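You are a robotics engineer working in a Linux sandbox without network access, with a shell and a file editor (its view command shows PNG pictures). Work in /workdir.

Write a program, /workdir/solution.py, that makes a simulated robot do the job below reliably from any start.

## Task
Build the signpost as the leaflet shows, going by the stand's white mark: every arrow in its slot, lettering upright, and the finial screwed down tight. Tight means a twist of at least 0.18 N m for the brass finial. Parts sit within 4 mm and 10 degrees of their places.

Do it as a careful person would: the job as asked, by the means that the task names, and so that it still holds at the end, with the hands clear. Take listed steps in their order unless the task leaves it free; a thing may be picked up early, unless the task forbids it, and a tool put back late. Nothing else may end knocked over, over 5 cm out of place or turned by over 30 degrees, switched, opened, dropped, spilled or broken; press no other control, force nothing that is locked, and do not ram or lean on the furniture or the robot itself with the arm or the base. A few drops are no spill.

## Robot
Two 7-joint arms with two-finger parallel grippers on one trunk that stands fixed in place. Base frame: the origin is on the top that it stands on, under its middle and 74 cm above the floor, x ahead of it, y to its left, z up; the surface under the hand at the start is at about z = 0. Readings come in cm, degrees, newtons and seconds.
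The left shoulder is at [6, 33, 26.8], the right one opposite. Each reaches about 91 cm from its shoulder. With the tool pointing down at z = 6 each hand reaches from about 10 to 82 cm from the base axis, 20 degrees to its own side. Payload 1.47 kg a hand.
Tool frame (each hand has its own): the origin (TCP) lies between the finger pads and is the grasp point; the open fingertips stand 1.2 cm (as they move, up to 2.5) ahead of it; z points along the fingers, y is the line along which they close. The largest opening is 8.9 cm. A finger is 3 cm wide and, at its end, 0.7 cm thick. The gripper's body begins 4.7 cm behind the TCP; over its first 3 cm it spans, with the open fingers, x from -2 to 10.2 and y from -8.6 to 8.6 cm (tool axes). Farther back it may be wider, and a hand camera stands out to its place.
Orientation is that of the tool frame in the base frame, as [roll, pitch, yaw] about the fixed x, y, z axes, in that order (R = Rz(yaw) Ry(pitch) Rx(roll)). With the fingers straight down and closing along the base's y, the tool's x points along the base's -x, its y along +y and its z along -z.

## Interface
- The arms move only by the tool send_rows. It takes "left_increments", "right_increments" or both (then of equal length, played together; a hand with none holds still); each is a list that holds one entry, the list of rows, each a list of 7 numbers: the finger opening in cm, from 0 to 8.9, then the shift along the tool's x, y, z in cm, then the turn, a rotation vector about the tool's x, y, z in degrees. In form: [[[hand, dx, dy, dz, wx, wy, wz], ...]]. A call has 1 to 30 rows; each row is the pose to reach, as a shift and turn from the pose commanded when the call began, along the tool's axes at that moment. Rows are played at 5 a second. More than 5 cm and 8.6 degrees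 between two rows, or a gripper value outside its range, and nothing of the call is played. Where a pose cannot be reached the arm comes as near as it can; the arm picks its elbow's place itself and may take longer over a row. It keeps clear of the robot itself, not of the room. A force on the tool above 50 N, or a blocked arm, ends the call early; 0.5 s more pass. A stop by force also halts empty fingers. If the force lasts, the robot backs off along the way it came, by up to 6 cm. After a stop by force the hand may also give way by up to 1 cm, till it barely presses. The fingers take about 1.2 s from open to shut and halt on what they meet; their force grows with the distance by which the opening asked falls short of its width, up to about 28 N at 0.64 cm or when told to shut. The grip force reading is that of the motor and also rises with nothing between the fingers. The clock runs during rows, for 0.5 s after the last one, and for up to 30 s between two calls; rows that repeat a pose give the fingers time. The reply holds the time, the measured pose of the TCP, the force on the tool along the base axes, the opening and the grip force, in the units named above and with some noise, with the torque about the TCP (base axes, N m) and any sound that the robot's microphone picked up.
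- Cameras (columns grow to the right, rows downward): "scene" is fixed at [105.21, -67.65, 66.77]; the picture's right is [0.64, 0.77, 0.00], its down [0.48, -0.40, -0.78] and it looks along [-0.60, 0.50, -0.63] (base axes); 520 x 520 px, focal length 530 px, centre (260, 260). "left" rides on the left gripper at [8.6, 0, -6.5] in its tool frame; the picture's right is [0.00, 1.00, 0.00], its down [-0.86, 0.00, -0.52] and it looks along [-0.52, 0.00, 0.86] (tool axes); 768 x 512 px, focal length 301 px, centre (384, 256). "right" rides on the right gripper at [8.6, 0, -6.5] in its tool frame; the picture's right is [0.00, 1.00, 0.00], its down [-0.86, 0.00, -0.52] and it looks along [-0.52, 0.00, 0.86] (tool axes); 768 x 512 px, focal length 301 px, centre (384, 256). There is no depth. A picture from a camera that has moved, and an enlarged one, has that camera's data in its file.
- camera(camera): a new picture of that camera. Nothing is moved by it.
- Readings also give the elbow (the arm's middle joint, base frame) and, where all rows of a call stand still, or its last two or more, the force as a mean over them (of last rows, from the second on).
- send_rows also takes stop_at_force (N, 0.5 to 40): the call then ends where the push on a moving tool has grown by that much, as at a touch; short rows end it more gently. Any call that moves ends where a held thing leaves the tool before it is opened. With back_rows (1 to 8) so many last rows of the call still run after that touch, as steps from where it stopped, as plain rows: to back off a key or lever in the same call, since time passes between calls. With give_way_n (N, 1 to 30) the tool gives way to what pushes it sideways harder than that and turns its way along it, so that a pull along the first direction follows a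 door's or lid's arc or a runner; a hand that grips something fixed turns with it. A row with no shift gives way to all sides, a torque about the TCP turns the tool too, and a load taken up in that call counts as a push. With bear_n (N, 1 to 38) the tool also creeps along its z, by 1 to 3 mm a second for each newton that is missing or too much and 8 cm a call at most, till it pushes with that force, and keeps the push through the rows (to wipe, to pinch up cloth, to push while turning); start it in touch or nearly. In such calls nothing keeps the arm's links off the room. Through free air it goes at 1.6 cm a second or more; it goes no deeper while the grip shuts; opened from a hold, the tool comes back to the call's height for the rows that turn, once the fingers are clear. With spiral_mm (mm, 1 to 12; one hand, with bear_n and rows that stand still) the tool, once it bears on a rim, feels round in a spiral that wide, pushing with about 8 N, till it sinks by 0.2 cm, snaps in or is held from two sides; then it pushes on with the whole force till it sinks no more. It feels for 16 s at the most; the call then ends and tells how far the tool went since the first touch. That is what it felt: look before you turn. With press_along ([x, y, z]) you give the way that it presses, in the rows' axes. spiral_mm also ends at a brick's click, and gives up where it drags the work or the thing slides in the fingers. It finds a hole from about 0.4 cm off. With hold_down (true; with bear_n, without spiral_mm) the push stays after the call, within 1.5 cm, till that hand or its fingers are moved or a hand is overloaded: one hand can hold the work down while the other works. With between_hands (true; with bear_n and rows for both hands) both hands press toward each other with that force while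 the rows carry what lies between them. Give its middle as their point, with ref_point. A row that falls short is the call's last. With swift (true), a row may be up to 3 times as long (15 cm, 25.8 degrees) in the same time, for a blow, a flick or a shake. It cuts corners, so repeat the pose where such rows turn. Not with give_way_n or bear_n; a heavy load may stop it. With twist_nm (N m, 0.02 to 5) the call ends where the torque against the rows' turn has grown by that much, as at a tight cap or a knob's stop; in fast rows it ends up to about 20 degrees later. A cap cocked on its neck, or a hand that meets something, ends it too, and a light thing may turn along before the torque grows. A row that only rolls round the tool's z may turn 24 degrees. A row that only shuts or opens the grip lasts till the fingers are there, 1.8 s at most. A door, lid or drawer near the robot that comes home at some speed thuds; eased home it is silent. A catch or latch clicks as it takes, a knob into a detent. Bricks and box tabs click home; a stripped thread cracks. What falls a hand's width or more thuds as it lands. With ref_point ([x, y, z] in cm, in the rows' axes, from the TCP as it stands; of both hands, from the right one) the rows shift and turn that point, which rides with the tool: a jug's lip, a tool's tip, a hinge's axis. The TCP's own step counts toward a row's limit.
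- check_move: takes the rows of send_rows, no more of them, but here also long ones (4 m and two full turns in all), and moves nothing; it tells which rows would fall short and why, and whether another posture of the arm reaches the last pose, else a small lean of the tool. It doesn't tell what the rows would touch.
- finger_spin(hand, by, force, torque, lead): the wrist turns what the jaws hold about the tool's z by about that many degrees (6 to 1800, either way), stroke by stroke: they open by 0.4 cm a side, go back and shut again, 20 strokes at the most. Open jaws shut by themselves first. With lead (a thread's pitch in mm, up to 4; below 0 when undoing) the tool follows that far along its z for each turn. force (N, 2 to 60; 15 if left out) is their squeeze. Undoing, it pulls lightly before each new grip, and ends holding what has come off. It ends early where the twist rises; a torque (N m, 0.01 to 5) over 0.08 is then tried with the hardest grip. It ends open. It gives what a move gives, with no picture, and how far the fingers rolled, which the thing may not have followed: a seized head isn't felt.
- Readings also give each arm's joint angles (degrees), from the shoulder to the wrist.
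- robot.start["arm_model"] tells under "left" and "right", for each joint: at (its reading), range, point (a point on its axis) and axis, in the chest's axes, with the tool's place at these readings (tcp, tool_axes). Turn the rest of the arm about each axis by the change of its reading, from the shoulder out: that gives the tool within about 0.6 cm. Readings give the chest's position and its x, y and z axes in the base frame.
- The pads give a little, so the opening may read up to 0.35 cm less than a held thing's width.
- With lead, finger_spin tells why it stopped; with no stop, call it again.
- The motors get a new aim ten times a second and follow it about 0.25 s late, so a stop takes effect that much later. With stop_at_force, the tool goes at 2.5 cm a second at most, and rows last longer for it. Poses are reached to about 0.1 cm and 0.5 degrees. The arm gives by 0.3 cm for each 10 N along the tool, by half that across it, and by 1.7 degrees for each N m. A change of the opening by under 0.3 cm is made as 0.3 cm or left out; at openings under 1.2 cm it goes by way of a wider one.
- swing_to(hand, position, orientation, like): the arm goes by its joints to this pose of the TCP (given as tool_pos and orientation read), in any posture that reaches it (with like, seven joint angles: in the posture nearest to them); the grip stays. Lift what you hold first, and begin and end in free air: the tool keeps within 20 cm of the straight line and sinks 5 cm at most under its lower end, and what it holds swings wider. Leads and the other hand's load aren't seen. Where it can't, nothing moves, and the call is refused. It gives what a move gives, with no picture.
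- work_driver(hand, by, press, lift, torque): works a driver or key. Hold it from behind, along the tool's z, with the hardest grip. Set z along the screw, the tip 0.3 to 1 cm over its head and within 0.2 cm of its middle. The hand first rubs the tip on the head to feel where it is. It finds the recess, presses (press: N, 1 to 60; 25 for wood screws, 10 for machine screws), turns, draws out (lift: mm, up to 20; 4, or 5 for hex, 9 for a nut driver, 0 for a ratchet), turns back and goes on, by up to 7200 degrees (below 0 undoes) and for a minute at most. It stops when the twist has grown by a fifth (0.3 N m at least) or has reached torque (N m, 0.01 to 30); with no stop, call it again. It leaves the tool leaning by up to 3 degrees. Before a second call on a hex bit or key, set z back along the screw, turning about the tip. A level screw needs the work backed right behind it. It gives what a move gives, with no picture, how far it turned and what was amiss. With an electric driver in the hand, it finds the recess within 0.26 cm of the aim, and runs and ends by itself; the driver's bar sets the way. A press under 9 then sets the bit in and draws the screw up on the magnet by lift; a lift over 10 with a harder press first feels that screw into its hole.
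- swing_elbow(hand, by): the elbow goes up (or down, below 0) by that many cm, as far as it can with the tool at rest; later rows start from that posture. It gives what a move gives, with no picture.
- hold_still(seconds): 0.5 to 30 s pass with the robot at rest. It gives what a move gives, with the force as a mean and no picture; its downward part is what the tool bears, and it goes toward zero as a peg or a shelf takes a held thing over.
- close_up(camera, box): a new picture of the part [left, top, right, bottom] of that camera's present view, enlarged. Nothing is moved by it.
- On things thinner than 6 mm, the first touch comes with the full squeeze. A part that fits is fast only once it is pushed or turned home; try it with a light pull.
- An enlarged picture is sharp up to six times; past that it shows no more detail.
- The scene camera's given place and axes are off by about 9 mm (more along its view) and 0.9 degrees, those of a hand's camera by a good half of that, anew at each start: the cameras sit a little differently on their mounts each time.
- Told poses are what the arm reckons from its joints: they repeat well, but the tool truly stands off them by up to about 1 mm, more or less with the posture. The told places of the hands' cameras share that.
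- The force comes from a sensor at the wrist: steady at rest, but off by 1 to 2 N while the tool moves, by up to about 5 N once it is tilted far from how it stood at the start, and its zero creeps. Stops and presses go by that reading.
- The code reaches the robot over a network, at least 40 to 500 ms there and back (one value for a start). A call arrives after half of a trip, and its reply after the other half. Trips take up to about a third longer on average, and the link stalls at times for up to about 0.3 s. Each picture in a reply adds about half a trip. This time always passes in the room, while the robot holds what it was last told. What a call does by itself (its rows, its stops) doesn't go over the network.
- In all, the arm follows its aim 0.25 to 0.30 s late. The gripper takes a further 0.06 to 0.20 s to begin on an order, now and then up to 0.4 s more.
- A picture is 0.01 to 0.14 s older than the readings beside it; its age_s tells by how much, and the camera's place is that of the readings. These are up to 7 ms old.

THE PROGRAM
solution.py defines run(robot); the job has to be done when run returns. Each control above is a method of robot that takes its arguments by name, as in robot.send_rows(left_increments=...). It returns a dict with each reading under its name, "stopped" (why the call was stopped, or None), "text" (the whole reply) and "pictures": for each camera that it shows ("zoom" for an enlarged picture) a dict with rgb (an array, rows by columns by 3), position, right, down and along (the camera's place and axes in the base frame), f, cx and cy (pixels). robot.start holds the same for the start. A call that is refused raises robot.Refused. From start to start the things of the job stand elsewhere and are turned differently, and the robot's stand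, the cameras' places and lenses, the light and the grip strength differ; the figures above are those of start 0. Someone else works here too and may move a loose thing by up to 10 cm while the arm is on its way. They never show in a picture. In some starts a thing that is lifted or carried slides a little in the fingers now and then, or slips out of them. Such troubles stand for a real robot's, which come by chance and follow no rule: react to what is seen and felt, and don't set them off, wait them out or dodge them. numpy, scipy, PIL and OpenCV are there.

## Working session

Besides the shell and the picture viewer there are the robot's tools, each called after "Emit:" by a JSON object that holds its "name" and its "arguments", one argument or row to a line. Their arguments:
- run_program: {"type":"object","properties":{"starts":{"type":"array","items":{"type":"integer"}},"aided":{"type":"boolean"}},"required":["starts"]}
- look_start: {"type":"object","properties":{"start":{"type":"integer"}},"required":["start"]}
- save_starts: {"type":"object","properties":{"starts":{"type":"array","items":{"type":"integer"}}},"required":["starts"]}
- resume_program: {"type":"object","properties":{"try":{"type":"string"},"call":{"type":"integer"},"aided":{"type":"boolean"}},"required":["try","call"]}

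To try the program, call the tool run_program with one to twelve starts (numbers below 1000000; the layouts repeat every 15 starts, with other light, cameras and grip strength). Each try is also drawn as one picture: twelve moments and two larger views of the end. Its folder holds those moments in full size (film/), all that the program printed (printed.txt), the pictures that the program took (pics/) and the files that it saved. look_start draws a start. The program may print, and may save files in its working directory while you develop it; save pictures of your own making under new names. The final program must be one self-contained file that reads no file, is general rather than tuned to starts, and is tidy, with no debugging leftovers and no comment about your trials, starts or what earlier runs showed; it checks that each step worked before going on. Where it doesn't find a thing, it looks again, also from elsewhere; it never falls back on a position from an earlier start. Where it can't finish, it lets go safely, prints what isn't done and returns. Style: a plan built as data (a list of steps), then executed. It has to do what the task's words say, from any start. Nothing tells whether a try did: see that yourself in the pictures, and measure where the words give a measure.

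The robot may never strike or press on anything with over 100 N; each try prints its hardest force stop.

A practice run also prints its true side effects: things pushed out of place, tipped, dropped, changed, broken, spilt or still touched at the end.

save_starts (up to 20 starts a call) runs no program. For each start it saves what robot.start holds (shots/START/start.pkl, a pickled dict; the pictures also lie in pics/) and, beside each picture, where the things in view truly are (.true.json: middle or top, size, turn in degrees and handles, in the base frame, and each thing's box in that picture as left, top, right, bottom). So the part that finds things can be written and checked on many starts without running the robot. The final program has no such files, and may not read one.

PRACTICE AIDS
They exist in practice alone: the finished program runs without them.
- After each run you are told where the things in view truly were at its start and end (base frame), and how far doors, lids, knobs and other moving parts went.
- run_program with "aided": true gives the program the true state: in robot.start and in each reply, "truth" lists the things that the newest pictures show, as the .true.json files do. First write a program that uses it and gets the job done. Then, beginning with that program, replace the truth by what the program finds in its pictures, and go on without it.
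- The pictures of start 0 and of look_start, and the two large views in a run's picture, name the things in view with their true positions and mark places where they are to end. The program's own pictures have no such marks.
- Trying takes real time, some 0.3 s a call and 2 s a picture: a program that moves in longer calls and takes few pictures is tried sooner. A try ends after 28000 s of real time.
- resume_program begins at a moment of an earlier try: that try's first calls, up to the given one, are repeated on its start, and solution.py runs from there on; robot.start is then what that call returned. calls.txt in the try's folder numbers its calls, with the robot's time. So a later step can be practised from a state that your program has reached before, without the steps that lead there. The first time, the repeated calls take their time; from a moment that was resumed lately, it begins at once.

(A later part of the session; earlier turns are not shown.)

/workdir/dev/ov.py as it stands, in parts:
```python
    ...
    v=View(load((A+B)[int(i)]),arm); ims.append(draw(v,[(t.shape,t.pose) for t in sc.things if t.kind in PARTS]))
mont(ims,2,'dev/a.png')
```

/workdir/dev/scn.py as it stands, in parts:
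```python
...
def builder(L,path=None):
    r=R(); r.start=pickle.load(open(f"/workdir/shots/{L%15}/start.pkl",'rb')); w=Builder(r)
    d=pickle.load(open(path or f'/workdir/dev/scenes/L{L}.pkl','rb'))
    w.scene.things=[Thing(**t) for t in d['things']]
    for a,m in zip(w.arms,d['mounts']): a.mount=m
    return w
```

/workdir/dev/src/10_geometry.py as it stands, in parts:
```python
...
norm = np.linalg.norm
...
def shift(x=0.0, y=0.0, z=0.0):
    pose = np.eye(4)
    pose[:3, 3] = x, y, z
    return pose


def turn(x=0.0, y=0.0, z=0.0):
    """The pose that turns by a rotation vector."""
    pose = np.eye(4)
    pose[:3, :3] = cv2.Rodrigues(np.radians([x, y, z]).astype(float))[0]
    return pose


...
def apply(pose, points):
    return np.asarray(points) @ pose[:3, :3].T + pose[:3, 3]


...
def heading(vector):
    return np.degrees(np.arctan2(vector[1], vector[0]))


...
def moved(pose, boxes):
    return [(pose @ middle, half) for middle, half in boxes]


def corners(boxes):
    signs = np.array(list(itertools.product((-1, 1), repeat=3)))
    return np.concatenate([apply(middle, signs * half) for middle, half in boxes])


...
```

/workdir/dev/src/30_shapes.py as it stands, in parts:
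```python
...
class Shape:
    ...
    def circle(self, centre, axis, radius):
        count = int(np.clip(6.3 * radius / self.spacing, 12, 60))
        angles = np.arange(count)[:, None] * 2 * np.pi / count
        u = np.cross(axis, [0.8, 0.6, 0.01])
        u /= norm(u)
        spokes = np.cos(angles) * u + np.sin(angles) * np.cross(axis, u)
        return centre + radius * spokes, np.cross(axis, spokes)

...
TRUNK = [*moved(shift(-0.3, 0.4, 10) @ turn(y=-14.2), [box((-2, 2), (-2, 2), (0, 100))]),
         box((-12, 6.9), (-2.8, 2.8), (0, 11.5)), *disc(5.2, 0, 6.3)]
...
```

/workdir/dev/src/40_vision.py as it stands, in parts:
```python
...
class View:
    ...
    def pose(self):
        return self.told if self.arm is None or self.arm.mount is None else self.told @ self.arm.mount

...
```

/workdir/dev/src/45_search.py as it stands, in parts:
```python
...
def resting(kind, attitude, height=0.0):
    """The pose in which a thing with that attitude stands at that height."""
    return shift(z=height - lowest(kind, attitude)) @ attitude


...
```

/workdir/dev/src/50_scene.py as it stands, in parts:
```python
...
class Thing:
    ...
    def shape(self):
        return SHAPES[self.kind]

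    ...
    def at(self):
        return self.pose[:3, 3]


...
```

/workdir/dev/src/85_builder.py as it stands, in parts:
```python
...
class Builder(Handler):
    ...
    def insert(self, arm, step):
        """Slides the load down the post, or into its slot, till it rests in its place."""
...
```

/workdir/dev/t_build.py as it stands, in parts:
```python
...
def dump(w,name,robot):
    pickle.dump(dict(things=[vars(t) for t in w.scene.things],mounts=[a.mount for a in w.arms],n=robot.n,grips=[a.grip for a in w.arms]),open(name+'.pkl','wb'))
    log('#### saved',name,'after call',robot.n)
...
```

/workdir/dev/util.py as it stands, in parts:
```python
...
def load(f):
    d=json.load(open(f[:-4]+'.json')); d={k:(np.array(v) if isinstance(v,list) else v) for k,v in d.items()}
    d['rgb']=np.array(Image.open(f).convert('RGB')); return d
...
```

```bash
cd /workdir && cat dev/src/70_worker.py dev/src/80_handler.py
```

```text
# ---------------------------------------------------------------- getting about and looking

PARKING = {"left": shift(0, 78, 42) @ downward(60), "right": shift(32, -53, 45) @ downward(0)}
# Where the camera stands to look the table over, and where it looks; and how both shift for a second look.
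SURVEY = [((26, 20, 48), (23, 9, 0)), ((46, 1, 50), (41.5, -9.5, 0)), ((65, -22.5, 46), (62, -31, 0)),
          ((56.5, -45, 50), (61.5, -32, 0)), ((38, -26, 52), (43, -13, 0)), ((18, -3, 50), (21, 7, 0))]
SURVEY_SHIFTS = [(0, 0, 0), (7, -7, -3), (-2, 7, 6)]
LEAFLET_VIEW = np.array([(60, -31, 46), (40, -54, 13)])
# How the camera stands to the stand while its mount is measured: its way, its tilt, and how far aside it aims.
STAND_VIEWS = [(100, 14, 0), (10, -12, 17), (10, 30, 0), (10, 14, -19), (-80, 14, 0), (-160, 22, 0)]


class Worker:
    """Moves the arms about above the table and keeps the scene up to date."""

    def __init__(self, robot):
        readings = dict(robot.start)
        self.right, self.left = self.arms = [Arm(robot, name, readings) for name in ("right", "left")]
        for arm, other in itertools.permutations(self.arms):
            arm.neighbour = other.bulk(next(other.postures(PARKING[other.name])))
        self.scene = Scene()

    def travel(self, arm, pose, joints):
        """Swings the arm between high poses, by neutral postures where the way is not free; tells if it got there."""
        tall, hand = self.scene.tall(arm.load), np.r_[skin(hand_boxes(round(arm.opening)), 2.5), arm.outline()]
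        floor = 22 if self.scene.all("leaflet") else SAFE

        def clearance(posture):
            points = apply(arm.forward(posture)[0], hand)
            return min(points[:, 2].min() - floor, distances(points, tall).min() - 3, arm.leeway(posture, tall))

        def leeway(start, end):
            count = int(np.abs(end - start).max() / 7) + 3
            return min(map(clearance, np.linspace(start, end, count)[1:-1])) - tightest

        tightest = min(0, clearance(arm.joints), max(clearance(joints), -2))
        roll = (arm.joints[6] + joints[6]) / 2
        neutral = [np.array([angle, -10, 0, 92, 0, 102, roll]) for angle in (20, 45, -5, 62, -30)]
        ways, refusals = [], 0
        for vias in itertools.chain([()], zip(neutral), itertools.permutations(neutral[1:], 2)):
            stops = [arm.joints, *vias, joints]
            ways.append((min(map(leeway, stops, stops[1:])), vias))
            if ways[-1][0] > -0.3:
                if arm.swing_by(vias, pose, joints):
                    return True
                refusals += 1
                if refusals == 2:
                    return False
        room, vias = max(ways, key=lambda way: way[0] - 0.3 * len(way[1]))
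        return room + tightest > -3 and arm.swing_by(vias, pose, joints)

    def park(self, arm):
        pose = PARKING[arm.name]
        if apart(arm.aim, pose)[0] > 1 and not self.travel(arm, pose, next(arm.postures(pose))):
            raise Trouble(f"the {arm.name} arm finds no way to its parking place")

    def ready(self, arm):
        """Gets the other arm out of the way, and this one's camera measured."""
        self.park(self.left if arm is self.right else self.right)
        if arm.mount is None and self.scene.stand:
            middle = self.scene.stand.at + 10 * UP
            views = [self.look(arm, middle + 38 * (turn(z=yaw) @ turn(y=tilt))[:3, 2], middle, 36, yaw, aside)
                     for yaw, tilt, aside in np.add(STAND_VIEWS, [heading(middle - arm.pivots[1]), 0, 0])]
            pose = calibrate(arm, views, self.scene.stand.pose, self.scene.blinds(shift(*middle), self.scene.stand))
            if pose is None:
                raise Astray("the views of the stand don't agree")
            self.scene.put_stand(pose)

    def aim_camera(self, arm, eye, target, yaw):
        """Brings the camera to the eye, looking at the target, with the hand high; tells whether it could."""
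        tall = self.scene.tall(arm.load)
        for twist in (0, 30, -30, 60, -60, 100, -100, 140, -140, 180):
            pose = facing(eye, target, yaw + twist)
            hand = apply(pose, arm.outline())
            pose = shift(z=max(SAFE - hand[:, 2].min(), 0)) @ pose
            if distances(hand, TRUNK).min() > 6 and slant(pose) > 135 and arm.strain(pose) < np.inf:
                for joints in arm.postures(pose):
                    if arm.leeway(joints, tall) > 1:
                        return self.travel(arm, pose, joints)
        return False

    def look(self, arm, eye, target, width, yaw, aside=0.0):
        """A view of the target from the eye, or from as near to it as the arm gets; the camera may aim aside."""
        inward = unit((arm.pivots[1] - eye) * [1, 1, 0])
        if any(self.aim_camera(arm, eye + pull * inward, target + aside * level(yaw + 90), yaw)
               for pull in (0, 5, 10, 16, 23, -8)):
            return arm.picture(target, width)
        raise Trouble(f"the {arm.name} camera can't be brought to look at {target.round()}")

    def close_views(self, thing, earlier):
        """Two new slanting views of a part from different sides, the first one on its lettering if it has any."""
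        arm, views, blinds = self.right, [], self.scene.blinds(thing.pose, thing)
        surface = apply(thing.pose, thing.shape.points)
        eyes = [thing.at + 39 * UP + reach * level(way) for way in range(0, 360, 30) for reach in (14, 26, 40)]

        def merit(eye):
            way = unit(eye - thing.at)
            worth = -4 * hidden(surface, eye, blinds).mean() - norm((eye - arm.aim[:3, 3])[:2]) / 150
            worth -= sum(norm(eye - view.pose[:3, 3]) < 8 for view in earlier)
            if views:
                return worth + min(norm(way - unit(views[0].pose[:3, 3] - thing.at)), 0.7)
            return worth + 2 * min(abs(way @ thing.pose[:3, 1]), 0.65) * (thing.kind == "arrow") + 0.5 * way[2]

        for _ in range(2):
            if any(self.aim_camera(arm, eye, thing.at, heading(eye - thing.at))
                   for eye in sorted(eyes, key=merit, reverse=True)):
                views.append(arm.picture(thing.at, 30))
        return views

    def examine(self, views):
        """Looks closely at the parts that are in doubt, and forgets those that prove to be none."""
        scene, close = self.scene, []
        scene.name_arrows(views)
        for thing in sorted(scene.all(*PARTS), key=lambda thing: thing.at[1] - thing.at[0]):
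            for attempt in range(3):
                if attempt and not thing.sure:
                    close += self.close_views(thing, close)
                showing = [view for view in close if view.sees(apply(thing.pose, thing.shape.hull)).all()]
                if not thing.sure and len(showing) > 1:
                    scene.settle(thing, showing)
            if not thing.sure:
                scene.things.remove(thing)
                scene.mirages.append(thing)

    def find_stand(self, views):
        scene = self.scene
        found = scene.confirm(scene.stand, views) if scene.stand else None
        if found and found.score > 0.6:
            return scene.put_stand(found.pose)
        rough = next(EdgeSpace(views, 0.45).peaks("stand", LYING["stand"][0], False, 1), None)
        if rough is None:
            raise Astray("the stand is not to be seen")
        scene.things += [] if scene.stand else [Thing("stand", rough)]
        scene.put_stand(rough)
        if self.right.mount is not None:
            scene.put_stand(scene.confirm(scene.stand, views, 1.0).pose)

    def survey(self):
        """Looks the table over, and again from elsewhere, till every thing is found."""
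        arm, scene = self.right, self.scene
        self.park(self.left)
        if not arm.load:
            arm.set_grip(WIDE)
        for offset in np.array(SURVEY_SHIFTS):
            views = [self.look(arm, eye + offset, target + offset * [1, 1, 0], 78, 45) for eye, target in SURVEY]
            self.find_stand(views)
            facing_leaflet = self.look(arm, *LEAFLET_VIEW, 72, 45)
            self.ready(arm)
            for thing in scene.loose("leaflet", "board", *PARTS):
                if thing not in (self.left.load, arm.load):
                    found = scene.confirm(thing, [facing_leaflet, *views])
                    thing.pose = found.pose
                    if found.score < 0.55:
                        scene.things.remove(thing)
            if not scene.all("leaflet"):
                scene.things.append(Thing("leaflet", find_leaflet([facing_leaflet, *views], LEAFLET_VIEW[1]).pose))
            scene.mirages = []
            for _ in range(3):
                mirages = len(scene.mirages)
                scene.discover(views)
                self.examine(views)
                if len(scene.mirages) == mirages:
                    break
            if not any(map(scene.lacking, COUNTS)):
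                return
# ---------------------------------------------------------------- taking parts up and setting them down

GUARD = {"stop_at_force": 7}                        # among the things, every move ends at a touch
FEEL = {"stop_at_force": 3, "stride": 0.12}         # a slow move that is meant to touch
HOVER = 0.5                                         # how far above its place a part is lined up
# How far a part may move in the tool's frame as the fingers shut on it, and when it slides between them.
SHUTTING = (0.01, 0.08, 0.01, 0.4, 0.1, 0.4)
SLIDING = (0.4, 0.01, 0.4, 0.1, 6.0, 0.1)


def in_hand(hold, deviations):
    """The covariance of a held thing's pose in its own axes, from deviations in the tool's axes."""
    return carry(inv(hold)) * np.square(deviations) @ carry(inv(hold)).T


class Handler(Worker):
    """Grasps, carries and releases parts, and checks each of these."""

    def __init__(self, robot):
        super().__init__(robot)
        self.barred = []        # the arms and tool poses that have failed

    def planner(self, thing):
        return Planner(self.arms, self.scene, thing, self.barred)

    def check_scene(self, view):
        """Makes sure that the things in a view are still where they were."""
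        scene = self.scene
        for thing in scene.loose("stand", *PARTS):
            if thing is not view.arm.load:
                found = scene.confirm(thing, [view], 0.8 if thing is scene.stand else 0.3)
                if found.count > 50 and found.score < 0.55:
                    log("LOW", thing, thing.at, round(found.score, 2), found.count)
                if found.count > 50 and found.score < 0.4:
                    raise Astray(f"the {thing} is not where it was")
                if thing is scene.stand and found.count > 80 and found.score > 0.65:
                    log("stand", round(found.score, 2), found.count, to_step(inv(thing.pose) @ found.pose))
                    scene.put_stand(found.pose)

    def check_hold(self, arm, view=None):
        """Measures how the load sits in the fingers."""
        thing, (hold, doubt) = arm.load, arm.taken
        if not arm.grips_load:
            raise Astray(f"the {thing} is no longer in the fingers")
        view = view or arm.picture(arm.load_pose[:3, 3], 13)
        view.load = []
        found = fit(thing.shape, arm.pose @ hold, [view], slack=doubt, reaches=(0.2, 0.12, 0.08, 0.06))
        slack, reaches = doubt + in_hand(hold, SLIDING), (0.4, 0.25, 0.15, 0.1, 0.06)
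        slid = fit(thing.shape, arm.pose @ hold, [view], slack=slack, reaches=reaches)
        for x, z, tilt in itertools.product((0, -0.6, 0.6), (0, 0.5, -0.5, 1.0), (0, -12, 12)):
            if max(found.score, slid.score) > 0.68:
                break
            start = arm.pose @ shift(x, 0, z + 1) @ turn(y=tilt) @ shift(z=-1) @ hold
            other = fit(thing.shape, start, [view], slack=slack, reaches=reaches)
            slid = other if other.score > slid.score + 0.03 else slid
        log("hold", thing, round(found.score, 2), found.count, to_step(inv(arm.pose) @ found.pose @ inv(hold)),
            "loose", round(slid.score, 2), to_step(inv(arm.pose) @ slid.pose @ inv(hold)))
        if slid.score > found.score + 0.12:
            log("SLID")
            found = slid
            arm.taken = inv(arm.pose) @ found.pose, found.doubt + in_hand(hold, SHUTTING)
        arm.hold = inv(arm.pose) @ found.pose
        view.load = moved(found.pose, thing.shape.bulk)

    def approach(self, arm, route):
        """Brings the hand to the high end of a route that it can follow."""
        if not self.travel(arm, route.high, route.joints) or not arm.can_go(route.above, route.near, route.tool):
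            self.barred.append((arm, route.tool))
            raise Unreachable(f"the {arm.name} arm can't get to {route.tool[:3, 3].round()}")
        arm.route = route

    def rise(self, arm):
        """Draws the hand straight up, and on into the free air by the way that it came."""
        low = apply(arm.aim, arm.outline())[:, 2].min()
        if not self.scene.stand and low < SAFE + 9:
            arm.go(shift(z=SAFE + 10 - low) @ arm.aim, **GUARD)
        elif arm.route and low < SAFE - 1:
            arm.go(shift(z=max(arm.route.above[2, 3] - arm.aim[2, 3], 0)) @ arm.aim, arm.route.high, **GUARD)
        arm.route = None

    def fetch(self, thing, leg):
        """Takes a part up, after a last close look at it."""
        arm, route = leg.arm, leg.route
        grasp = inv(thing.pose) @ route.tool
        arm.set_grip(WIDE)
        self.approach(arm, route)
        views = [arm.picture(thing.at, 60)]
        self.check_scene(views[0])
        arm.set_grip(leg.width + SPARE)
        self.barred.append((arm, route.tool))
        arm.go(route.above, **GUARD)
        views.append(arm.picture(thing.at, 16))
        found = self.scene.confirm(thing, views)
        log("sight", thing, round(found.score, 2), found.count, to_step(inv(thing.pose) @ found.pose))
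        if found.score < 0.5:
            raise Astray(f"the {thing} is not where it was")
        thing.pose = found.pose
        tool = thing.pose @ grasp
        near = tool @ inv(route.tool) @ route.near
        arm.go(near, tool, **GUARD)
        arm.set_grip(0)
        arm.hold, arm.span = inv(arm.pose) @ thing.pose, leg.width
        log("grip", arm.opening, leg.width, arm.reading("grasp_force"))
        if not arm.grips_load:
            arm.set_grip(leg.width + SPARE)
            raise Astray(f"the fingers missed the {thing}")
        self.barred.pop()
        arm.load, arm.taken = thing, (arm.hold, found.doubt + in_hand(arm.hold, SHUTTING))
        arm.go(near, route.above, route.high, stride=2)
        self.check_hold(arm)

    def let_go(self, arm):
        """Opens the fingers, draws the hand up, and returns the fit of the part as it has come to rest."""
        thing, thing.pose = arm.load, arm.load_pose
        arm.set_grip(arm.span + SPARE)
        arm.load = None
        arm.go(shift(z=arm.route.above[2, 3] - arm.aim[2, 3]) @ arm.aim, **GUARD)
        found = self.scene.confirm(thing, [arm.picture(thing.at, 16)], 0.3)
        log("left", thing, round(found.score, 2), found.count, to_step(inv(thing.pose) @ found.pose))
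        self.rise(arm)
        return found

    def set_down(self, arm, poses):
        """Sets the load down on the table or a board, in the best of the poses."""
        thing = arm.load
        route = self.planner(thing).way_down(arm, poses)
        if route is None:
            raise Trouble(f"there is no way to set the {thing} down")
        pose = route.tool @ arm.hold
        self.approach(arm, route)
        self.check_scene(arm.picture(pose[:3, 3], 60))
        arm.go(route.above, route.near, **GUARD)
        self.check_hold(arm)
        arm.go(shift(z=HOVER) @ pose @ inv(arm.hold), **GUARD)
        if not arm.move(shift(z=-HOVER - 0.6) @ arm.aim, **FEEL):
            raise Astray(f"the {thing} finds nothing to stand on")
        found = self.let_go(arm)
        if found.score < 0.5:
            raise Astray(f"the {thing} did not stay as it was set down")
        thing.pose = found.pose

    def put_aside(self, arm):
        self.set_down(arm, [pose for pose, _ in self.planner(arm.load).stagings()])
```

```bash
cd /workdir && cat dev/src/85_builder.py; cat dev/t_build.py dev/spy.py dev/t_plan.py dev/scn.py
```

```text
# ---------------------------------------------------------------- building the signpost

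TIGHT = 0.18                # the least twist (N m) of a tight finial,
FIRM = 0.27                 # and the twist that it is turned to
ATTEMPTS = 7                # for each step


def nearest_alike(kind, pose, to):
    """Of the poses that look the same as this one, the one that is turned least from another."""
    return max((pose @ alike for alike in SYMMETRIES[kind]), key=lambda twin: np.sum(twin[:3, :3] * to[:3, :3]))


def about(point, turning):
    """The pose that makes a turn about a point."""
    return shift(*point) @ turning @ shift(*-point)


class Builder(Handler):
    """Puts the parts in their places, step by step."""

    def sighting_poses(self, arm, planner, over, socket):
        """Two poses beside the one over the socket, from which the camera sees the socket well."""
        points = np.r_[skin(hand_boxes(arm.span), 0.8), apply(arm.hold, skin(arm.load.shape.bulk, 0.5))]
        blinds = hand_boxes(arm.span)[:10] + moved(arm.hold, arm.load.shape.bulk)
        sight, counts = unit(apply(over, CAMERA_AT) - apply(socket.pose, socket.shape.hull).mean(0)), {}
        for way in range(0, 360, 30):
            path = np.array([shift(*share * 4.5 * level(way)) @ over for share in np.linspace(0, 1, 6)])
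            if planner.relief.margins(path, points).min() > 1:
                counts[way] = len(arm.lens.outline(socket.shape, inv(path[-1]) @ socket.pose, blinds)[0])

        def merit(ways):
            return min(map(counts.get, ways)) * norm(np.cross(level(ways[0]) - level(ways[1]), sight)) ** 0.5

        ways = max(itertools.combinations(counts, 2), key=merit, default=counts)
        return [shift(*4.5 * level(way)) @ over for way in ways]

    def sight(self, arm, opening):
        """A view of an opening and the load, which also tells how the load sits."""
        middle = arm.load_pose[:3, 3]
        view = arm.picture(0.7 * opening + 0.3 * middle, 11 + 1.2 * norm(middle - opening))
        self.check_hold(arm, view)
        return view

    def find_seat(self, arm, step, socket, views):
        """Fits the post's tip, or the block that takes an arrow; returns the load's place by it."""
        stand, slotted = self.scene.stand, step.kind == "arrow"
        others = self.scene.blinds(socket.pose, arm.load, socket, stand) + moved(stand.pose, stand.shape.solids) * slotted
        found = fit(socket.shape, socket.pose, views, others, (0.2, 0.2, 0.04, 0.1, 0.1, 2 if slotted else 0.2),
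                    (0.25, 0.15, 0.1, 0.06))
        log("socket", round(found.score, 2), found.count, to_step(inv(socket.pose) @ found.pose))
        if found.score < 0.45:
            raise Astray("the stand is not where it was")
        frame = nearest_alike("block", found.pose, stand.pose) @ shift(z=-step.block_height * slotted)
        seat = nearest_alike(step.kind, frame @ step.seat, arm.load_pose)
        return shift(*seat[:3, 3]) @ upright(seat)

    def line_up(self, arm, step):
        """Brings the load just over its opening, and looks at that from both sides; returns the socket and views."""
        thing, scene, planner = arm.load, self.scene, self.planner(arm.load)
        route = planner.way_down(arm, [scene.stand.pose @ step.seat])
        if route is None:
            raise Stuck(f"the {thing} can't be put in its place as it is held")
        seat = inv(scene.stand.pose) @ route.tool @ arm.hold
        self.approach(arm, route)
        self.check_hold(arm)
        self.check_scene(arm.picture(scene.stand.at + 10 * UP, 45))
        socket, seat = Thing("tip", scene.stand.pose), scene.stand.pose @ seat
        if step.kind == "arrow":
            socket = min(scene.all("block"), key=lambda block: norm(block.at - scene.stand.at - step.height * UP))
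        over = shift(z=step.entry + (3.3 if step.kind in ("collar", "block") else 1.5)) @ seat @ inv(arm.hold)
        arm.go(over, **GUARD)
        views = []
        for pose in self.sighting_poses(arm, planner, over, socket):
            arm.go(over, pose)
            views.append(self.sight(arm, apply(seat, step.lead) + step.entry * UP))
        arm.go(over)
        return socket, views

    def touch_down(self, arm, step, socket, views):
        """Lowers the load from over its opening to just below it; returns its place, and whether it met anything."""
        seat = self.find_seat(arm, step, socket, views)
        arm.go(shift(z=step.entry + 2 * HOVER) @ seat @ inv(arm.hold), stride=1, **GUARD)
        views.append(self.sight(arm, apply(arm.load_pose, step.lead)))
        seat = self.find_seat(arm, step, socket, views)
        arm.go(shift(z=step.entry + HOVER) @ seat @ inv(arm.hold), stride=0.5, **GUARD)
        met = arm.move(shift(z=-HOVER - 0.6) @ arm.aim, **FEEL)
        if met:
            log("RIM", to_step(inv(shift(z=step.entry) @ seat) @ arm.load_pose), arm.reading("ft_force"))
        return seat, bool(met)

    def insert(self, arm, step):
        """Slides the load down the post, or into its slot, till it rests in its place."""
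        socket, views = self.line_up(arm, step)
        seat, met = self.touch_down(arm, step, socket, views)
        if met:
            seat, met = self.touch_down(arm, step, socket, views)
        for _ in range(3):
            if met:
                arm.feel_down(5, 2.5)
                self.check_hold(arm)
                log("FELT", to_step(inv(seat) @ arm.load_pose), arm.reading("ft_force"))
            left = arm.load_pose[2, 3] - seat[2, 3]
            if left > step.entry - 0.6:
                break
            if left > 0.25 and (left < HOVER or not arm.move(shift(z=HOVER - left) @ arm.aim, **GUARD)):
                arm.move(shift(z=-HOVER - 0.4) @ arm.aim, **FEEL)
            log("SEATED", to_step(inv(seat) @ arm.load_pose), arm.reading("ft_force"))
            met = arm.load_pose[2, 3] - seat[2, 3] > 0.25
            if not met:
                return
        raise Stuck(f"the {arm.load} won't go into its place")

    def start_thread(self, arm, step):
        """Gives the finial its first turn on the stud, and tries it with a light pull."""
        socket, views = self.line_up(arm, step)
        seat, met = self.touch_down(arm, step, socket, views)
        if met:
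            start, room = arm.aim, min(arm.limits[6, 1] - 15 - arm.joints[6], 260)
            arm.move(*[shift(z=-0.06 - PITCH * angle / 360) @ about(arm.load_pose[:3, 3], turn(z=-angle)) @ start
                       for angle in np.linspace(0, room, 38)])
            log("TURNED", room, to_step(inv(seat) @ arm.load_pose), arm.reading("ft_force"))
            low = arm.aim
            if arm.move(shift(z=0.5) @ low, **FEEL):
                log("PULLED", to_step(inv(seat) @ arm.load_pose), arm.reading("ft_force"))
                return arm.go(low)
        raise Stuck("the finial doesn't take the thread")

    def twist(self, arm):
        """Turns the finial with the hardest grip; returns the twist that it bears."""
        def torque():
            return arm.reading("wrist_torque")[2]

        zero = np.mean([arm.set_grip(arm.grip) or torque() for _ in range(5)])
        start, twists = arm.aim, []
        arm.set_grip(0)
        while len(twists) < 14 and np.mean([0, 0, *twists][-2:]) < FIRM:
            arm.move(arm.aim @ turn(z=1.5))
            twists.append(torque() - zero)
        arm.set_grip(arm.span + SPARE)
        arm.go(start)
        log("TWISTS", np.array(twists))
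        return max(np.mean(twists[-2:]) * (len(twists) < 14), np.mean(twists[-8:]))

    def screw(self, arm, step):
        """Screws the finial down and tight."""
        self.start_thread(arm, step)
        for _ in range(6):
            stopped = arm.spin(1000, FIRM)
            log("SPUN", stopped, arm.load_pose[2, 3], arm.reading("ft_force"))
            if stopped or arm.load_pose[2, 3] < step.height - 0.2:
                break
        twist = self.twist(arm)
        print(f"the finial bears a twist of {twist:.2f} N m")

    def mount(self, arm, step):
        """Puts the load in its place on the stand, and sees that it sits there."""
        thing = arm.load
        (self.screw if step.kind == "finial" else self.insert)(arm, step)
        thing.seat = step.seat
        found = self.let_go(arm)
        if not self.accept(step, thing, found) and not self.find_seated(step, thing):
            raise Astray(f"the {thing} is not in its place")

    def accept(self, step, thing, found):
        """Counts a part as mounted if its fit shows it in its place."""
        stand = self.scene.stand.pose
        seat = nearest_alike(step.kind, stand @ step.seat, found.pose)
        distance, angle = apart(seat, found.pose)
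        log("accept", round(found.score, 2), round(distance, 2), round(angle, 1))
        if found.score < 0.55 or distance > 0.38 or angle > 9:
            return False
        thing.pose = shift(*found.pose[:2, 3], seat[2, 3]) @ upright(found.pose)
        thing.seat = inv(stand) @ thing.pose
        return True

    def find_seated(self, step, thing):
        """Looks whether a part that has left the fingers is in its place; if not, it counts as lost."""
        thing.pose, thing.seat = self.scene.stand.pose @ step.seat, step.seat
        self.scene.things.remove(thing)
        self.ready(self.right)
        if not self.accept(step, thing, self.scene.confirm(thing, self.close_views(thing, []), 0.3)):
            return False
        self.scene.things.append(thing)
        return True

    def next_leg(self, step):
        """The part for a step, and its next carry."""
        scene = self.scene
        things = [thing for thing in scene.loose(step.kind) if thing.colour == step.colour]
        if not things:
            raise Astray(f"no {step.name} is to be seen")
        for thing in sorted(things, key=lambda thing: norm(thing.at - scene.stand.at)):
            planner = self.planner(thing)
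            leg = planner.next_leg(scene.stand.pose @ step.seat)
            log("====", step, thing.at, planner.cost, leg and leg.arm.name)
            if leg:
                return thing, leg
        raise Astray(f"there is no way to take hold of the {step.name}")

    def is_done(self, step):
        return any(thing.seat is not None and norm(thing.seat[:3, 3] - step.seat[:3, 3]) < 1
                   for thing in self.scene.all(step.kind))

    def perform(self, step):
        """Brings a part to its place, setting it down on the way where it needs a new grasp."""
        for arm in self.arms:
            if arm.load:
                self.ready(arm)
                self.mount(arm, step)
        for _ in range(5):
            if self.is_done(step):
                return
            thing, leg = self.next_leg(step)
            self.ready(leg.arm)
            self.fetch(thing, leg)
            if leg.stage is None:
                self.mount(leg.arm, step)
            else:
                self.set_down(leg.arm, [leg.stage])
        raise Trouble(f"the {step.name} is getting no nearer to its place")

    def recover(self, step, trouble):
        """Gets the hands clear after a trouble, and the scene up to date."""
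        for arm in self.arms:
            lost = arm.load if arm.load and not arm.grips_load else None
            if lost:
                arm.load = None
            self.rise(arm)
            if lost:
                self.find_seated(step, lost)
        if not isinstance(trouble, (Unreachable, Stuck)):
            self.survey()
        for arm in self.arms:
            if arm.load and isinstance(trouble, Stuck):
                self.ready(arm)
                self.put_aside(arm)

    def achieve(self, step, trouble=None):
        """Performs a step, and tries again where something goes wrong; tells whether it is done."""
        for _ in range(ATTEMPTS):
            try:
                if trouble:
                    self.recover(step, trouble)
                self.perform(step)
                return True
            except Trouble as new:
                trouble = new
                print(f"{step}: {trouble}")
                log("TROUBLE", step, trouble)
        return False

    def finish(self):
        """Sets down what is still held, and takes the hands away."""
        for arm in self.arms:
            try:
                self.rise(arm)
                if arm.load and arm.grips_load:
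                    self.ready(arm)
                    self.put_aside(arm)
                self.park(arm)
            except Trouble as trouble:
                print(trouble)
import traceback,os
def dump(w,name,robot):
    pickle.dump(dict(things=[vars(t) for t in w.scene.things],mounts=[a.mount for a in w.arms],n=robot.n,grips=[a.grip for a in w.arms]),open(name+'.pkl','wb'))
    log('#### saved',name,'after call',robot.n)
def restore(w,path):
    d=pickle.load(open(path,'rb')); w.scene.things=[Thing(**t) for t in d['things']]; w.right.robot.n=d['n']
    for a,m in zip(w.arms,d['mounts']): a.mount=m
    for a,m in zip(w.arms,d.get('grips',())): a.grip=m
def run(robot):
    robot=Spy(robot); first=0; res=open('/workdir/dev/resume.txt').read().split(); trouble=None
    if 'arm_model' not in robot.start or robot.start['clock']>1:
        R=dict(pickle.load(open(f"/workdir/shots/{int(res[0].split('start')[1])%15}/start.pkl",'rb'))); w=Builder(Spy.__new__(Spy).init(robot,R)); w.right.readings.update({k:v for k,v in robot.start.items() if k not in('pictures','arm_model')})
        for a in w.arms: a.aim=a.pose=a.told_pose(); a.robot=robot
        first=int(res[1]); restore(w,f'/workdir/runs/{res[0]}/s{first}.pkl')
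    else: w=Builder(robot); trouble=Astray('start')
    sv=w.survey
    def survey(): sv(); dump(w,f'v{robot.n}',robot); log('SURVEY lacks',{k:w.scene.lacking(k) for k in COUNTS if w.scene.lacking(k)},'mirages',[(m.kind,m.at) for m in w.scene.mirages])
    w.survey=survey
    try:
        for k,step in list(enumerate(make_plan()))[first:]:
            if not w.achieve(step,trouble): print('NOT DONE',step); break
            dump(w,f's{k+1}',robot); trouble=None
        w.finish()
    except Exception: log(traceback.format_exc()); print(traceback.format_exc()[-400:])
import pickle
np.set_printoptions(suppress=True,linewidth=200,precision=2)
LOG=open('log.txt','w')
def log(*a): print(*a,file=LOG,flush=True)
class Spy:
    def __init__(s,robot): s.r=robot; s.start=robot.start; s.Refused=robot.Refused; s.n=0; s.truth=[]
    def init(s,robot,start): s.__init__(robot); s.start=start; return s
    def __getattr__(s,name):
        def call(**k):
            s.n+=1; h=k.get('hand') or k.get('camera') or ('left' if 'left_increments' in k else 'right')
            d={a:(np.round(b,1).tolist() if isinstance(b,(list,float)) else b) for a,b in k.items() if 'increments' not in a and a not in('hand','camera','box')}
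            if name=='send_rows': R=k[h+'_increments'][0]; d['rows']=len(R); d['last']=np.round(R[-1],2).tolist()
            try: r=getattr(s.r,name)(**k)
            except s.Refused as e: log(s.n,name,h,d,'REFUSED',e); raise
            if 'truth' in r and r.get('pictures'): s.truth.append(r['truth'])
            if name=='close_up': log(s.n,'pic',h,r.get(h+'_tool_pos'),r.get(h+'_orientation'))
            else: log(s.n,name,h,d,'->',r.get(h+'_tool_pos'),r.get(h+'_orientation'),'F',r.get(h+'_ft_force'),'T',r.get(h+'_wrist_torque'),'o',r.get(h+'_opening'),r.get(h+'_grasp_force'),r['stopped'] or '',*[l for l in r['text'].split('\n') if l and not l.split(':')[0] in r])
            return r
        return call
"""offline: plan the whole build on saved scenes: t_plan.py L... (ONLY=name)"""
import sys; sys.path.insert(0,'/workdir/dev')
from scn import *
for L in map(int,sys.argv[1:]):
    w=builder(L); sc=w.scene; print('##',L)
    for step in make_plan():
        things=[t for t in sc.loose(step.kind) if t.colour==step.colour]
        if not things: print(step,'MISSING'); continue
        th=min(things,key=lambda t:norm(t.at-sc.stand.at)); seat=sc.stand.pose@step.seat; line=f'{step.colour or step.kind} {th.at}'
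        if not os.environ.get('ONLY') or (step.colour or step.kind) in os.environ['ONLY']:
          for k in range(5):
            t0=time.time(); p=w.planner(th); leg=p.next_leg(seat)
            if leg is None: line+=f' NO WAY {time.time()-t0:.0f}s'; break
            T=leg.route.tool; lean=np.degrees(np.arctan2(T[2,0],-T[2,2]))
            line+=f' | {leg.arm.name[0]}{" DRAG" if getattr(leg,"dragged",0) else ""} c{p.cost:.1f} lean{-lean:.0f} yaw{heading(T[:3,0]):.0f} {time.time()-t0:.0f}s'
            if leg.stage is None: break
            th.pose=leg.stage; line+=f' to{th.at}/{slant(th.pose):.0f}'
          if os.environ.get('V') or k or leg is None or p.cost>5 or leg.arm.name=='left': print(line,flush=True)
        th.pose,th.seat=seat,step.seat
"""load saved scenes: scene(L) -> Builder"""
import sys; sys.path.insert(0,'/workdir/dev'); sys.path.insert(0,'/workdir')
from util import *
import solution
from solution import *
import __main__
for k in ('Scene','Thing'): setattr(__main__,k,getattr(solution,k))
np.set_printoptions(suppress=True,linewidth=200,precision=1)
class R: pass
def builder(L,path=None):
    r=R(); r.start=pickle.load(open(f"/workdir/shots/{L%15}/start.pkl",'rb')); w=Builder(r)
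    d=pickle.load(open(path or f'/workdir/dev/scenes/L{L}.pkl','rb'))
    w.scene.things=[Thing(**t) for t in d['things']]
    for a,m in zip(w.arms,d['mounts']): a.mount=m
    return w
```

```bash
cd /workdir && ls runs | tail -20; cat dev/ins.py; python3 dev/ins.py $(ls runs | grep '^021') 2>&1 | cut -c1-230 | head -90
```

```text
014_start3
014_start4
014_start5
014_start6
014_start7
015_start1
016_start1
017_start1
018_start1
019_start1
020_start1
021_start10
021_start11
021_start12
021_start13
021_start8
021_start9
022_start1
023_start1
024_start4
import sys,re
for r in sys.argv[1:]:
    print('#',r); out=''
    for l in open(f'/workdir/runs/{r}/log.txt'):
        v=[float(x) for x in re.findall(r'-?\d+\.?\d*(?:e-?\d+)?',l.split('[',1)[1])] if '[' in l and not l[0].isdigit() and not l.startswith((' ','SURVEY','TROUBLE','Trace')) else []
        if l.startswith('===='): print(out); out=l.split()[1][:6]+':'
        elif l.startswith('SLID'): out+=' SLID'
        elif l.startswith('RIM'): out+=f' R{v[2]:.2f}'
        elif l.startswith('FELT'): out+=f' F({v[0]:.2f},{v[1]:.2f},{v[2]:.1f})'
        elif l.startswith('SEATED'): out+=f' S{v[2]:.2f}'
        elif l.startswith('left'): out+=f' L({v[0]:.2f},{v[1]:.2f},{v[2]:.2f},p{v[4]:.1f},y{v[5]:.1f})'
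        elif l.startswith('accept'): out+=' A'+'/'.join(l.split()[2:])
        elif l.startswith('TROUBLE'): out+=' !'+l.split(' cm ')[1].strip()[:45]
    print(out)
# 021_start10
 !the right arm was stopped: stopped (right han !the right arm was stopped: stopped (right han !the right arm was stopped: stopped (right han !the right arm was stopped: stopped (right han !the right arm was stopped: stopped (righ
collar: R-0.21 R-0.09 F(0.03,0.20,9.6) S0.02 L(0.06,-0.08,-0.04,p0.2,y-0.2) A0.08/0.4
block: R-0.29 !the block won't go into its place L(0.10,-0.11,0.00,p0.2,y-0.1)
block: !the block won't go into its place L(-0.07,-0.00,0.01,p0.3,y0.1)
block: R-0.32 R-0.28 F(0.02,-0.10,7.9) S0.25 F(-0.05,-0.13,0.0) S0.01 L(0.02,0.07,-0.00,p0.5,y-0.1) A0.06/0.2
yellow: S-0.08 L(0.05,-0.03,-0.16,p0.8,y-0.1) A0.26/1.1
blue: R-0.02 SLID R-0.44 F(-0.23,-0.10,-0.9) S-0.95 L(0.18,0.04,0.55,p-4.2,y0.1) A0.4/1.1 A0.11/2.2
red: !the right arm can't get to [23. 13.  5.]
red: !the right arm can't get to [22. 14.  5.]
red: !the purple arrow is not where it was
red: !the red arrow won't go into its place L(-0.03,0.00,-0.01,p-0.1,y-0.1)
red: !the red arrow won't go into its place L(-0.01,-0.07,0.03,p-0.0,y-0.1)
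red: !the red arrow won't go into its place L(-0.03,-0.07,0.04,p0.0,y-0.1)
red: R-0.24 !the red arrow won't go into its place SLID L(-0.04,-0.05,0.39,p0.0,y0.1)
# 021_start11

collar: !the collar won't go into its place L(0.06,0.07,-0.03,p-0.1,y-0.1)
collar: S0.00 L(0.06,-0.00,-0.05,p-0.5,y-0.1) A0.08/0.6
block: R-0.22 R-0.26 F(0.02,-0.15,5.8) S0.01 L(0.10,0.15,-0.01,p0.1,y0.1) A0.02/0.1
yellow: R-0.19 R-0.16 F(-0.14,-0.09,-0.1) S-0.10 L(0.10,-0.04,-0.07,p0.9,y-0.7) A0.22/2.2
blue: SLID S-0.34 L(0.07,0.02,0.11,p-0.3,y0.6) A0.28/1.2
red: !the finial is not where it was
red: SLID !the red arrow won't go into its place !the red arrow finds nothing to stand on !the red arrow won't go into its place !the red arrow finds nothing to stand on S2.06 F(0.33,-0.15,1.4) S1.33 F(0.36,0.10,1.2) S1.18 !the re
red: !the stand is not where it was L(0.01,0.02,0.03,p-0.1,y0.2)
# 021_start12

collar: R-0.33 !the collar won't go into its place L(-0.00,-0.03,-0.02,p-0.0,y-0.1)
collar: R-0.37 R-0.30 F(0.00,-0.09,9.8) S-0.04 L(-0.03,-0.01,-0.01,p-0.4,y0.1) A0.06/0.4
block: R-0.36 R-0.26 F(0.02,-0.08,5.1) S-0.04 L(-0.04,0.06,0.06,p0.1,y-0.2) A0.04/0.2
yellow: S-0.07 L(0.08,0.02,-0.05,p1.4,y0.2) A0.16/1.4
blue: SLID !the blue arrow won't go into its place !the blue arrow finds nothing to stand on !the blue arrow won't go into its place !the blue arrow finds nothing to stand on !the blue arrow won't go into its place !the blue arrow
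# 021_start13
 !the right arm was stopped: stopped (right han !the right arm was stopped: stopped (right han !the right arm was stopped: stopped (right han !the right arm was stopped: stopped (right han !the right arm was stopped: stopped (righ
# 021_start8

collar: SLID R-0.30 R-0.28 F(-0.01,0.25,15.5) S15.43 F(-0.00,0.30,14.8) S14.64 F(-0.02,0.29,14.0) S-0.05 L(-0.05,-0.19,-0.02,p0.8,y0.7) A0.16/0.4
block: !the right arm was stopped: stopped in row 3 (
block: !the block won't go into its place L(0.04,0.02,0.03,p0.0,y-0.2)
block: S-0.02 L(0.02,-0.01,0.00,p0.0,y-0.1) A0.07/0.1
yellow: R-0.11 R-0.15 F(-0.04,-0.01,-0.2) S-0.16 L(-0.04,0.01,-0.12,p0.9,y-0.1) A0.29/2.3
blue: S-0.06 L(-0.04,-0.00,-0.04,p0.3,y-0.1) A0.15/0.7
red: !the right arm can't get to [23. 13.  5.]
red: !the right arm can't get to [21. 14.  5.]
red: R-0.07 S-0.03 L(-0.01,0.04,-0.08,p0.2,y-0.1) A0.15/0.5
block: !the right arm was stopped: stopped in row 6 ( A0.23/2.0
block: !the block won't go into its place L(0.03,0.01,0.01,p0.0,y0.1)
block: !the block won't go into its place L(-0.04,0.04,0.01,p0.0,y0.0)
block: SLID !the block won't go into its place L(0.02,0.03,0.08,p0.0,y-0.0)
block: SLID !the block won't go into its place SLID L(0.04,0.06,0.07,p0.2,y-0.1)
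block: !the block won't go into its place L(-0.00,-0.00,0.01,p0.1,y-0.0)
block: S0.01 L(-0.05,0.01,-0.02,p-0.4,y0.1) A0.04/0.3
orange: SLID !the orange arrow won't go into its place L(-0.17,-0.01,0.12,p0.1,y0.1)
orange: S-0.04 L(-0.06,-0.00,-0.12,p0.1,y-0.0) A0.14/0.1
green: R-0.13 R-0.11 F(0.03,-0.14,-0.0) S-0.02 L(-0.04,0.01,-0.16,p-0.4,y-0.2) A0.24/1.4
block: !the block won't go into its place L(0.03,-0.02,0.02,p-0.1,y0.1)
block: !the block won't go into its place L(0.03,-0.00,-0.01,p-0.0,y0.2)
block: !the block won't go into its place L(0.00,-0.02,0.01,p0.1,y0.1)
block: R-0.21 !the block won't go into its place SLID L(0.05,-0.02,0.08,p-0.0,y0.1)
block: !the right arm was stopped: stopped (right han A0.23/1.0
block: R-0.35 R-0.40 F(0.01,0.07,-0.0) S-0.00 L(-0.03,-0.05,-0.02,p0.0,y-0.0) A0.03/0.6
white: SLID R-0.16 R-0.13 F(0.07,-0.06,-0.1) S-0.11 L(0.02,-0.02,-0.24,p-0.8,y-0.2) A0.4/1.3 A0.16/1.7
purple: R-0.10 R-0.04 F(-0.01,0.02,-0.0) S-0.01 L(0.02,0.11,-0.14,p-0.9,y1.5) A0.17/0.6
block: R-0.30 R-0.28 F(0.03,0.02,0.0) S0.01 L(-0.01,-0.01,-0.02,p0.0,y-0.0) A0.02/0.1
pink: R-0.21 !the pink arrow won't go into its place L(-0.00,0.01,0.03,p-0.0,y0.1)
pink: S-0.04 L(0.04,-0.04,-0.24,p0.0,y-0.4) A0.3/0.7
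black: SLID R-0.22 R-0.28 F(-0.03,0.01,-0.1) S-0.08 L(-0.01,-0.03,-0.08,p-0.6,y-0.0) A0.17/0.1
roof: !the roof won't go into its place L(-0.25,0.00,0.02,p-0.0,y14.9)
roof: S-0.13 L(0.01,-0.05,0.05,p-0.3,y0.0) A0.08/0.3
finial: L(0.02,-0.04,0.00,p0.2,y-0.0)
finial: R-0.05 L(0.11,0.04,0.32,p1.2,y-0.0) A0.2/1.1
# 021_start9

collar: R-0.19 R-0.21 F(-0.06,-0.06,9.9) S0.17 L(-0.07,-0.01,-0.17,p-0.1,y0.4) A0.04/0.7
block: S0.08 L(-0.03,0.02,-0.04,p-0.1,y0.1) A0.08/0.2
yellow: !the yellow arrow won't go into its place L(0.02,0.13,-0.06,p-0.1,y-0.0)
yellow: R-0.13 R-0.12 F(-0.02,-0.02,-0.2) S-0.20 L(0.01,0.03,-0.02,p0.4,y-0.1) A0.19/1.0
blue: !the blue arrow won't go into its place L(-0.02,-0.04,-0.04,p-0.1,y-0.4)
blue: S-0.11 L(-0.04,-0.04,0.06,p0.4,y0.0) A0.1/0.4
red: !the right arm can't get to [21. 14.  5.]
red: !the right arm can't get to [21. 14.  5.]
red: L(0.05,-0.06,-0.06,p-0.1,y0.0)
red: SLID R-0.47 !the red arrow won't go into its place L(0.01,-0.08,0.41,p-0.1,y-0.1)
red: SLID !the red arrow won't go into its place L(-0.01,-0.06,0.23,p-0.1,y-0.3)
red: R-0.11 R-0.19 SLID F(0.00,0.08,-0.8) S-0.79 L(0.07,-0.05,0.27,p-0.5,y-0.2) A0.5/1.5 A0.07/1.2
block: R-0.29 R-0.27 F(0.05,-0.05,2.1) S0.02 L(0.09,-0.11,0.01,p0.1,y0.0) A0.05/0.3
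orange: S-0.08 L(-0.04,-0.09,-0.04,p0.1,y-0.4) A0.15/0.7
green: R-0.07 R-0.05 F(-0.01,-0.16,-0.2) S-0.17 L(-0.00,-0.02,-0.01,p-0.8,y0.1) A0.3/2.0
block: R-0.18 R-0.18 F(-0.01,0.05,0.1) S0.05 L(0.02,-0.02,0.01,p0.3,y-0.1) A0.17/0.1
white: R-0.06 S-0.05 L(0.03,-0.07,-0.23,p-0.3,y-0.4) A0.28/1.7
```

```bash
cd /workdir && cat dev/build.sh; dev/build.sh dev/spy.py; cat > dev/t_x.py <<'E'
import sys; sys.path.insert(0,'/workdir/dev')
from scn import *
d=pickle.load(open('/workdir/dev/scenes/L5.pkl','rb'))
for t in d['things']:
    if t['kind']=='finial':
        print(t['pose'])
        t['pose']=shift(6.5,6.0,0)@turn(z=heading([-0.8,-0.6]))@resting('finial',turn(y=84))
        print(t['pose'])
pickle.dump(d,open('/workdir/dev/scenes/L5.pkl','wb'))
E
python3 dev/t_x.py; (python3 dev/t_plan.py 0 1 2 3 4 5 6 > /tmp/p1.txt 2>&1 &  python3 dev/t_plan.py 7 8 9 10 11 12 > /tmp/p2.txt 2>&1; wait); cat /tmp/p1.txt /tmp/p2.txt | cut -c1-220
```

```text
#!/bin/bash
# build.sh [test file that overrides run]
cd /workdir
: > solution.py
first=1
for f in dev/src/*.py "$@"; do
  [ $first = 1 ] || printf '\n\n' >> solution.py
  first=0; cat $f >> solution.py
done
python3 -m py_compile solution.py && wc -l solution.py
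2160 solution.py
[[  0.7   0.7   0.  -26.7]
 [ -0.7   0.7   0.   17.2]
 [  0.   -0.    1.    1.7]
 [  0.    0.    0.    1. ]]
[[-0.1  0.6 -0.8  6.5]
 [-0.1 -0.8 -0.6  6. ]
 [-1.   0.   0.1  1.3]
 [ 0.   0.   0.   1. ]]
## 0
collar [ 62.3 -22.4   3.7] | r c5.2 lean38 yaw-151 1s
purple [ 77.8 -26.5   0.6] | r c13.1 lean30 yaw161 7s to[27.7 11.7  6.5]/90 | r c3.0 lean38 yaw-90 0s
finial [14.6 -1.7  3. ] | r c7.6 lean16 yaw103 3s to[26.5  8.2  3.4]/0 | r c0.1 lean-0 yaw0 1s
## 1
## 2
white [ 54.9 -47.8   0.6] NO WAY 0s
finial [3.9 6.4 1.2] NO WAY 0s
## 3
purple [ 79.4 -31.9   0.6] NO WAY 6s
finial [15.  -2.9  2.9] | r c7.2 lean16 yaw-31 2s to[24.1 12.4  3.4]/0 | r c0.0 lean-0 yaw45 1s
## 4
finial [1.3 7.7 1.2] | r c6.9 lean14 yaw72 2s to[25.6  9.3  3.4]/0 | r c0.0 lean-0 yaw0 1s
## 5
finial [6.5 6.  1.3] NO WAY 0s
## 6
red [16.1 19.9  3. ] | r c7.4 lean-0 yaw-44 6s to[25.6 14.8  3. ]/0 | r c3.0 lean-23 yaw150 0s
orange [19.7 23.7  3. ] | r c8.5 lean-0 yaw-44 0s
finial [5.2 8.4 3.4] | l c4.7 lean0 yaw60 0s
## 7
white [ 54.2 -48.9   0.6] NO WAY 0s
finial [15.1 -3.1  2.8] | r c7.4 lean15 yaw-47 2s to[25.6  8.7  3.4]/0 | r c0.0 lean-0 yaw0 1s
## 8
finial [15.9 -1.3  3.2] | r c5.5 lean22 yaw107 2s to[25.9  8.5  3.3]/0 | r c0.0 lean-0 yaw0 1s
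## 9
red [19.9 15.7  3. ] | r c7.1 lean-0 yaw120 6s to[ 43.6 -26.7   1.3]/0 | r c2.7 lean-30 yaw120 0s
purple [ 75.3 -35.7   2.5] | r c5.3 lean-9 yaw-37 0s
finial [11.5  3.9  3.3] | r c5.3 lean30 yaw69 2s to[23.8 12.6  3.4]/0 | r c0.0 lean-0 yaw0 1s
## 10
purple [ 78.4 -28.7   2.5] NO WAY 0s
pink arrow at 19.5 cm MISSING
roof [ 18.  -11.9   1.5] | l c4.2 lean12 yaw-135 0s
## 11
purple [ 78.9 -30.4   0.6] NO WAY 0s
finial [9.5 5.5 2.9] | r c11.8 lean8 yaw48 2s to[24.5 12.4  3. ]/84 | r c5.3 lean-54 yaw-0 2s to[24.5 12.4  3.3]/0 | r c0.0 lean-0 yaw0 1s
## 12
finial [15.3  0.4  3. ] | l c10.2 lean8 yaw-132 2s to[25.3 10.9  3.3]/0 | r c0.0 lean-0 yaw45 1s
```

```bash
cd /workdir && cat > dev/t_x.py <<'E'
import sys; sys.path.insert(0,'/workdir/dev')
from scn import *
ims=[]
for L,name in ((2,'white'),(7,'white'),(3,'purple'),(10,'purple'),(11,'purple'),(0,'purple'),(2,'finial'),(5,'finial'),(4,'finial')):
    w=builder(L); sc=w.scene
    th=[t for t in sc.things if t.colour==name or t.kind==name][0]
    im=np.full((400,400,3),255,np.uint8); S=8
    def px(p): return np.int32(np.c_[200-(p[:,1]-th.at[1])*S,200-(p[:,0]-th.at[0])*S])
    for t in sorted(sc.things,key=lambda t:t.kind!='board'):
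        for b in moved(t.pose,t.shape.bulk):
            cv2.fillConvexPoly(im,cv2.convexHull(px(corners([b]))),(0,0,255) if t is th else (160,200,220) if t.kind=='board' else (90,90,90))
    for b in TRUNK[1:]: cv2.fillConvexPoly(im,cv2.convexHull(px(corners([b]))),(200,100,0))
    if name!='finial': cv2.circle(im,tuple(map(int,px(apply(th.pose,[[-4.5,0,0]]))[0])),4,(0,200,0),-1)
    cv2.putText(im,f'L{L} {name} {th.at}',(5,20),0,0.5,(0,0,0),1)
    print(L,name,th.at,'x',th.pose[:3,0],'y',th.pose[:3,1],'z',th.pose[:3,2],'dist',norm(th.at[:2]-w.right.pivots[1,:2]).round(1), w.right.pivots[1], w.left.pivots[1])
    ims.append(im)
cv2.imwrite('dev/a.png',np.vstack([np.hstack(ims[i:i+3]) for i in (0,3,6)]))
E
python3 dev/t_x.py
```

```text
2 white [ 54.9 -47.8   0.6] x [ 0.7 -0.7  0. ] y [0. 0. 1.] z [-0.7 -0.7  0. ] dist 51.1 [  6.  -33.   26.8] [ 6.  33.  26.8]
7 white [ 54.2 -48.9   0.6] x [ 0.6 -0.8  0. ] y [0. 0. 1.] z [-0.8 -0.6  0. ] dist 50.7 [  6.  -33.   26.8] [ 6.  33.  26.8]
3 purple [ 79.4 -31.9   0.6] x [ 0.2  1.  -0. ] y [-0.  0.  1.] z [ 1.  -0.2  0. ] dist 73.4 [  6.  -33.   26.8] [ 6.  33.  26.8]
10 purple [ 78.4 -28.7   2.5] x [ 0.  -1.   0.3] y [ 1.  -0.1 -0.2] z [0.3 0.3 0.9] dist 72.5 [  6.  -33.   26.8] [ 6.  33.  26.8]
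11 purple [ 78.9 -30.4   0.6] x [ 0. -1. -0.] y [ 0.  0. -1.] z [1. 0. 0.] dist 73.0 [  6.  -33.   26.8] [ 6.  33.  26.8]
0 purple [ 77.8 -26.5   0.6] x [-0.9  0.3  0. ] y [ 0. -0.  1.] z [0.3 0.9 0. ] dist 72.1 [  6.  -33.   26.8] [ 6.  33.  26.8]
2 finial [3.9 6.4 1.2] x [ 0.1  0.3 -1. ] y [-0.8 -0.6 -0.3] z [-0.6  0.7  0.2] dist 39.4 [  6.  -33.   26.8] [ 6.  33.  26.8]
5 finial [6.5 6.  1.3] x [-0.1 -0.1 -1. ] y [ 0.6 -0.8  0. ] z [-0.8 -0.6  0.1] dist 39.0 [  6.  -33.   26.8] [ 6.  33.  26.8]
4 finial [1.3 7.7 1.2] x [ 0.   0.1 -1. ] y [-0.9  0.3  0. ] z [0.3 0.9 0.1] dist 41.0 [  6.  -33.   26.8] [ 6.  33.  26.8]
```

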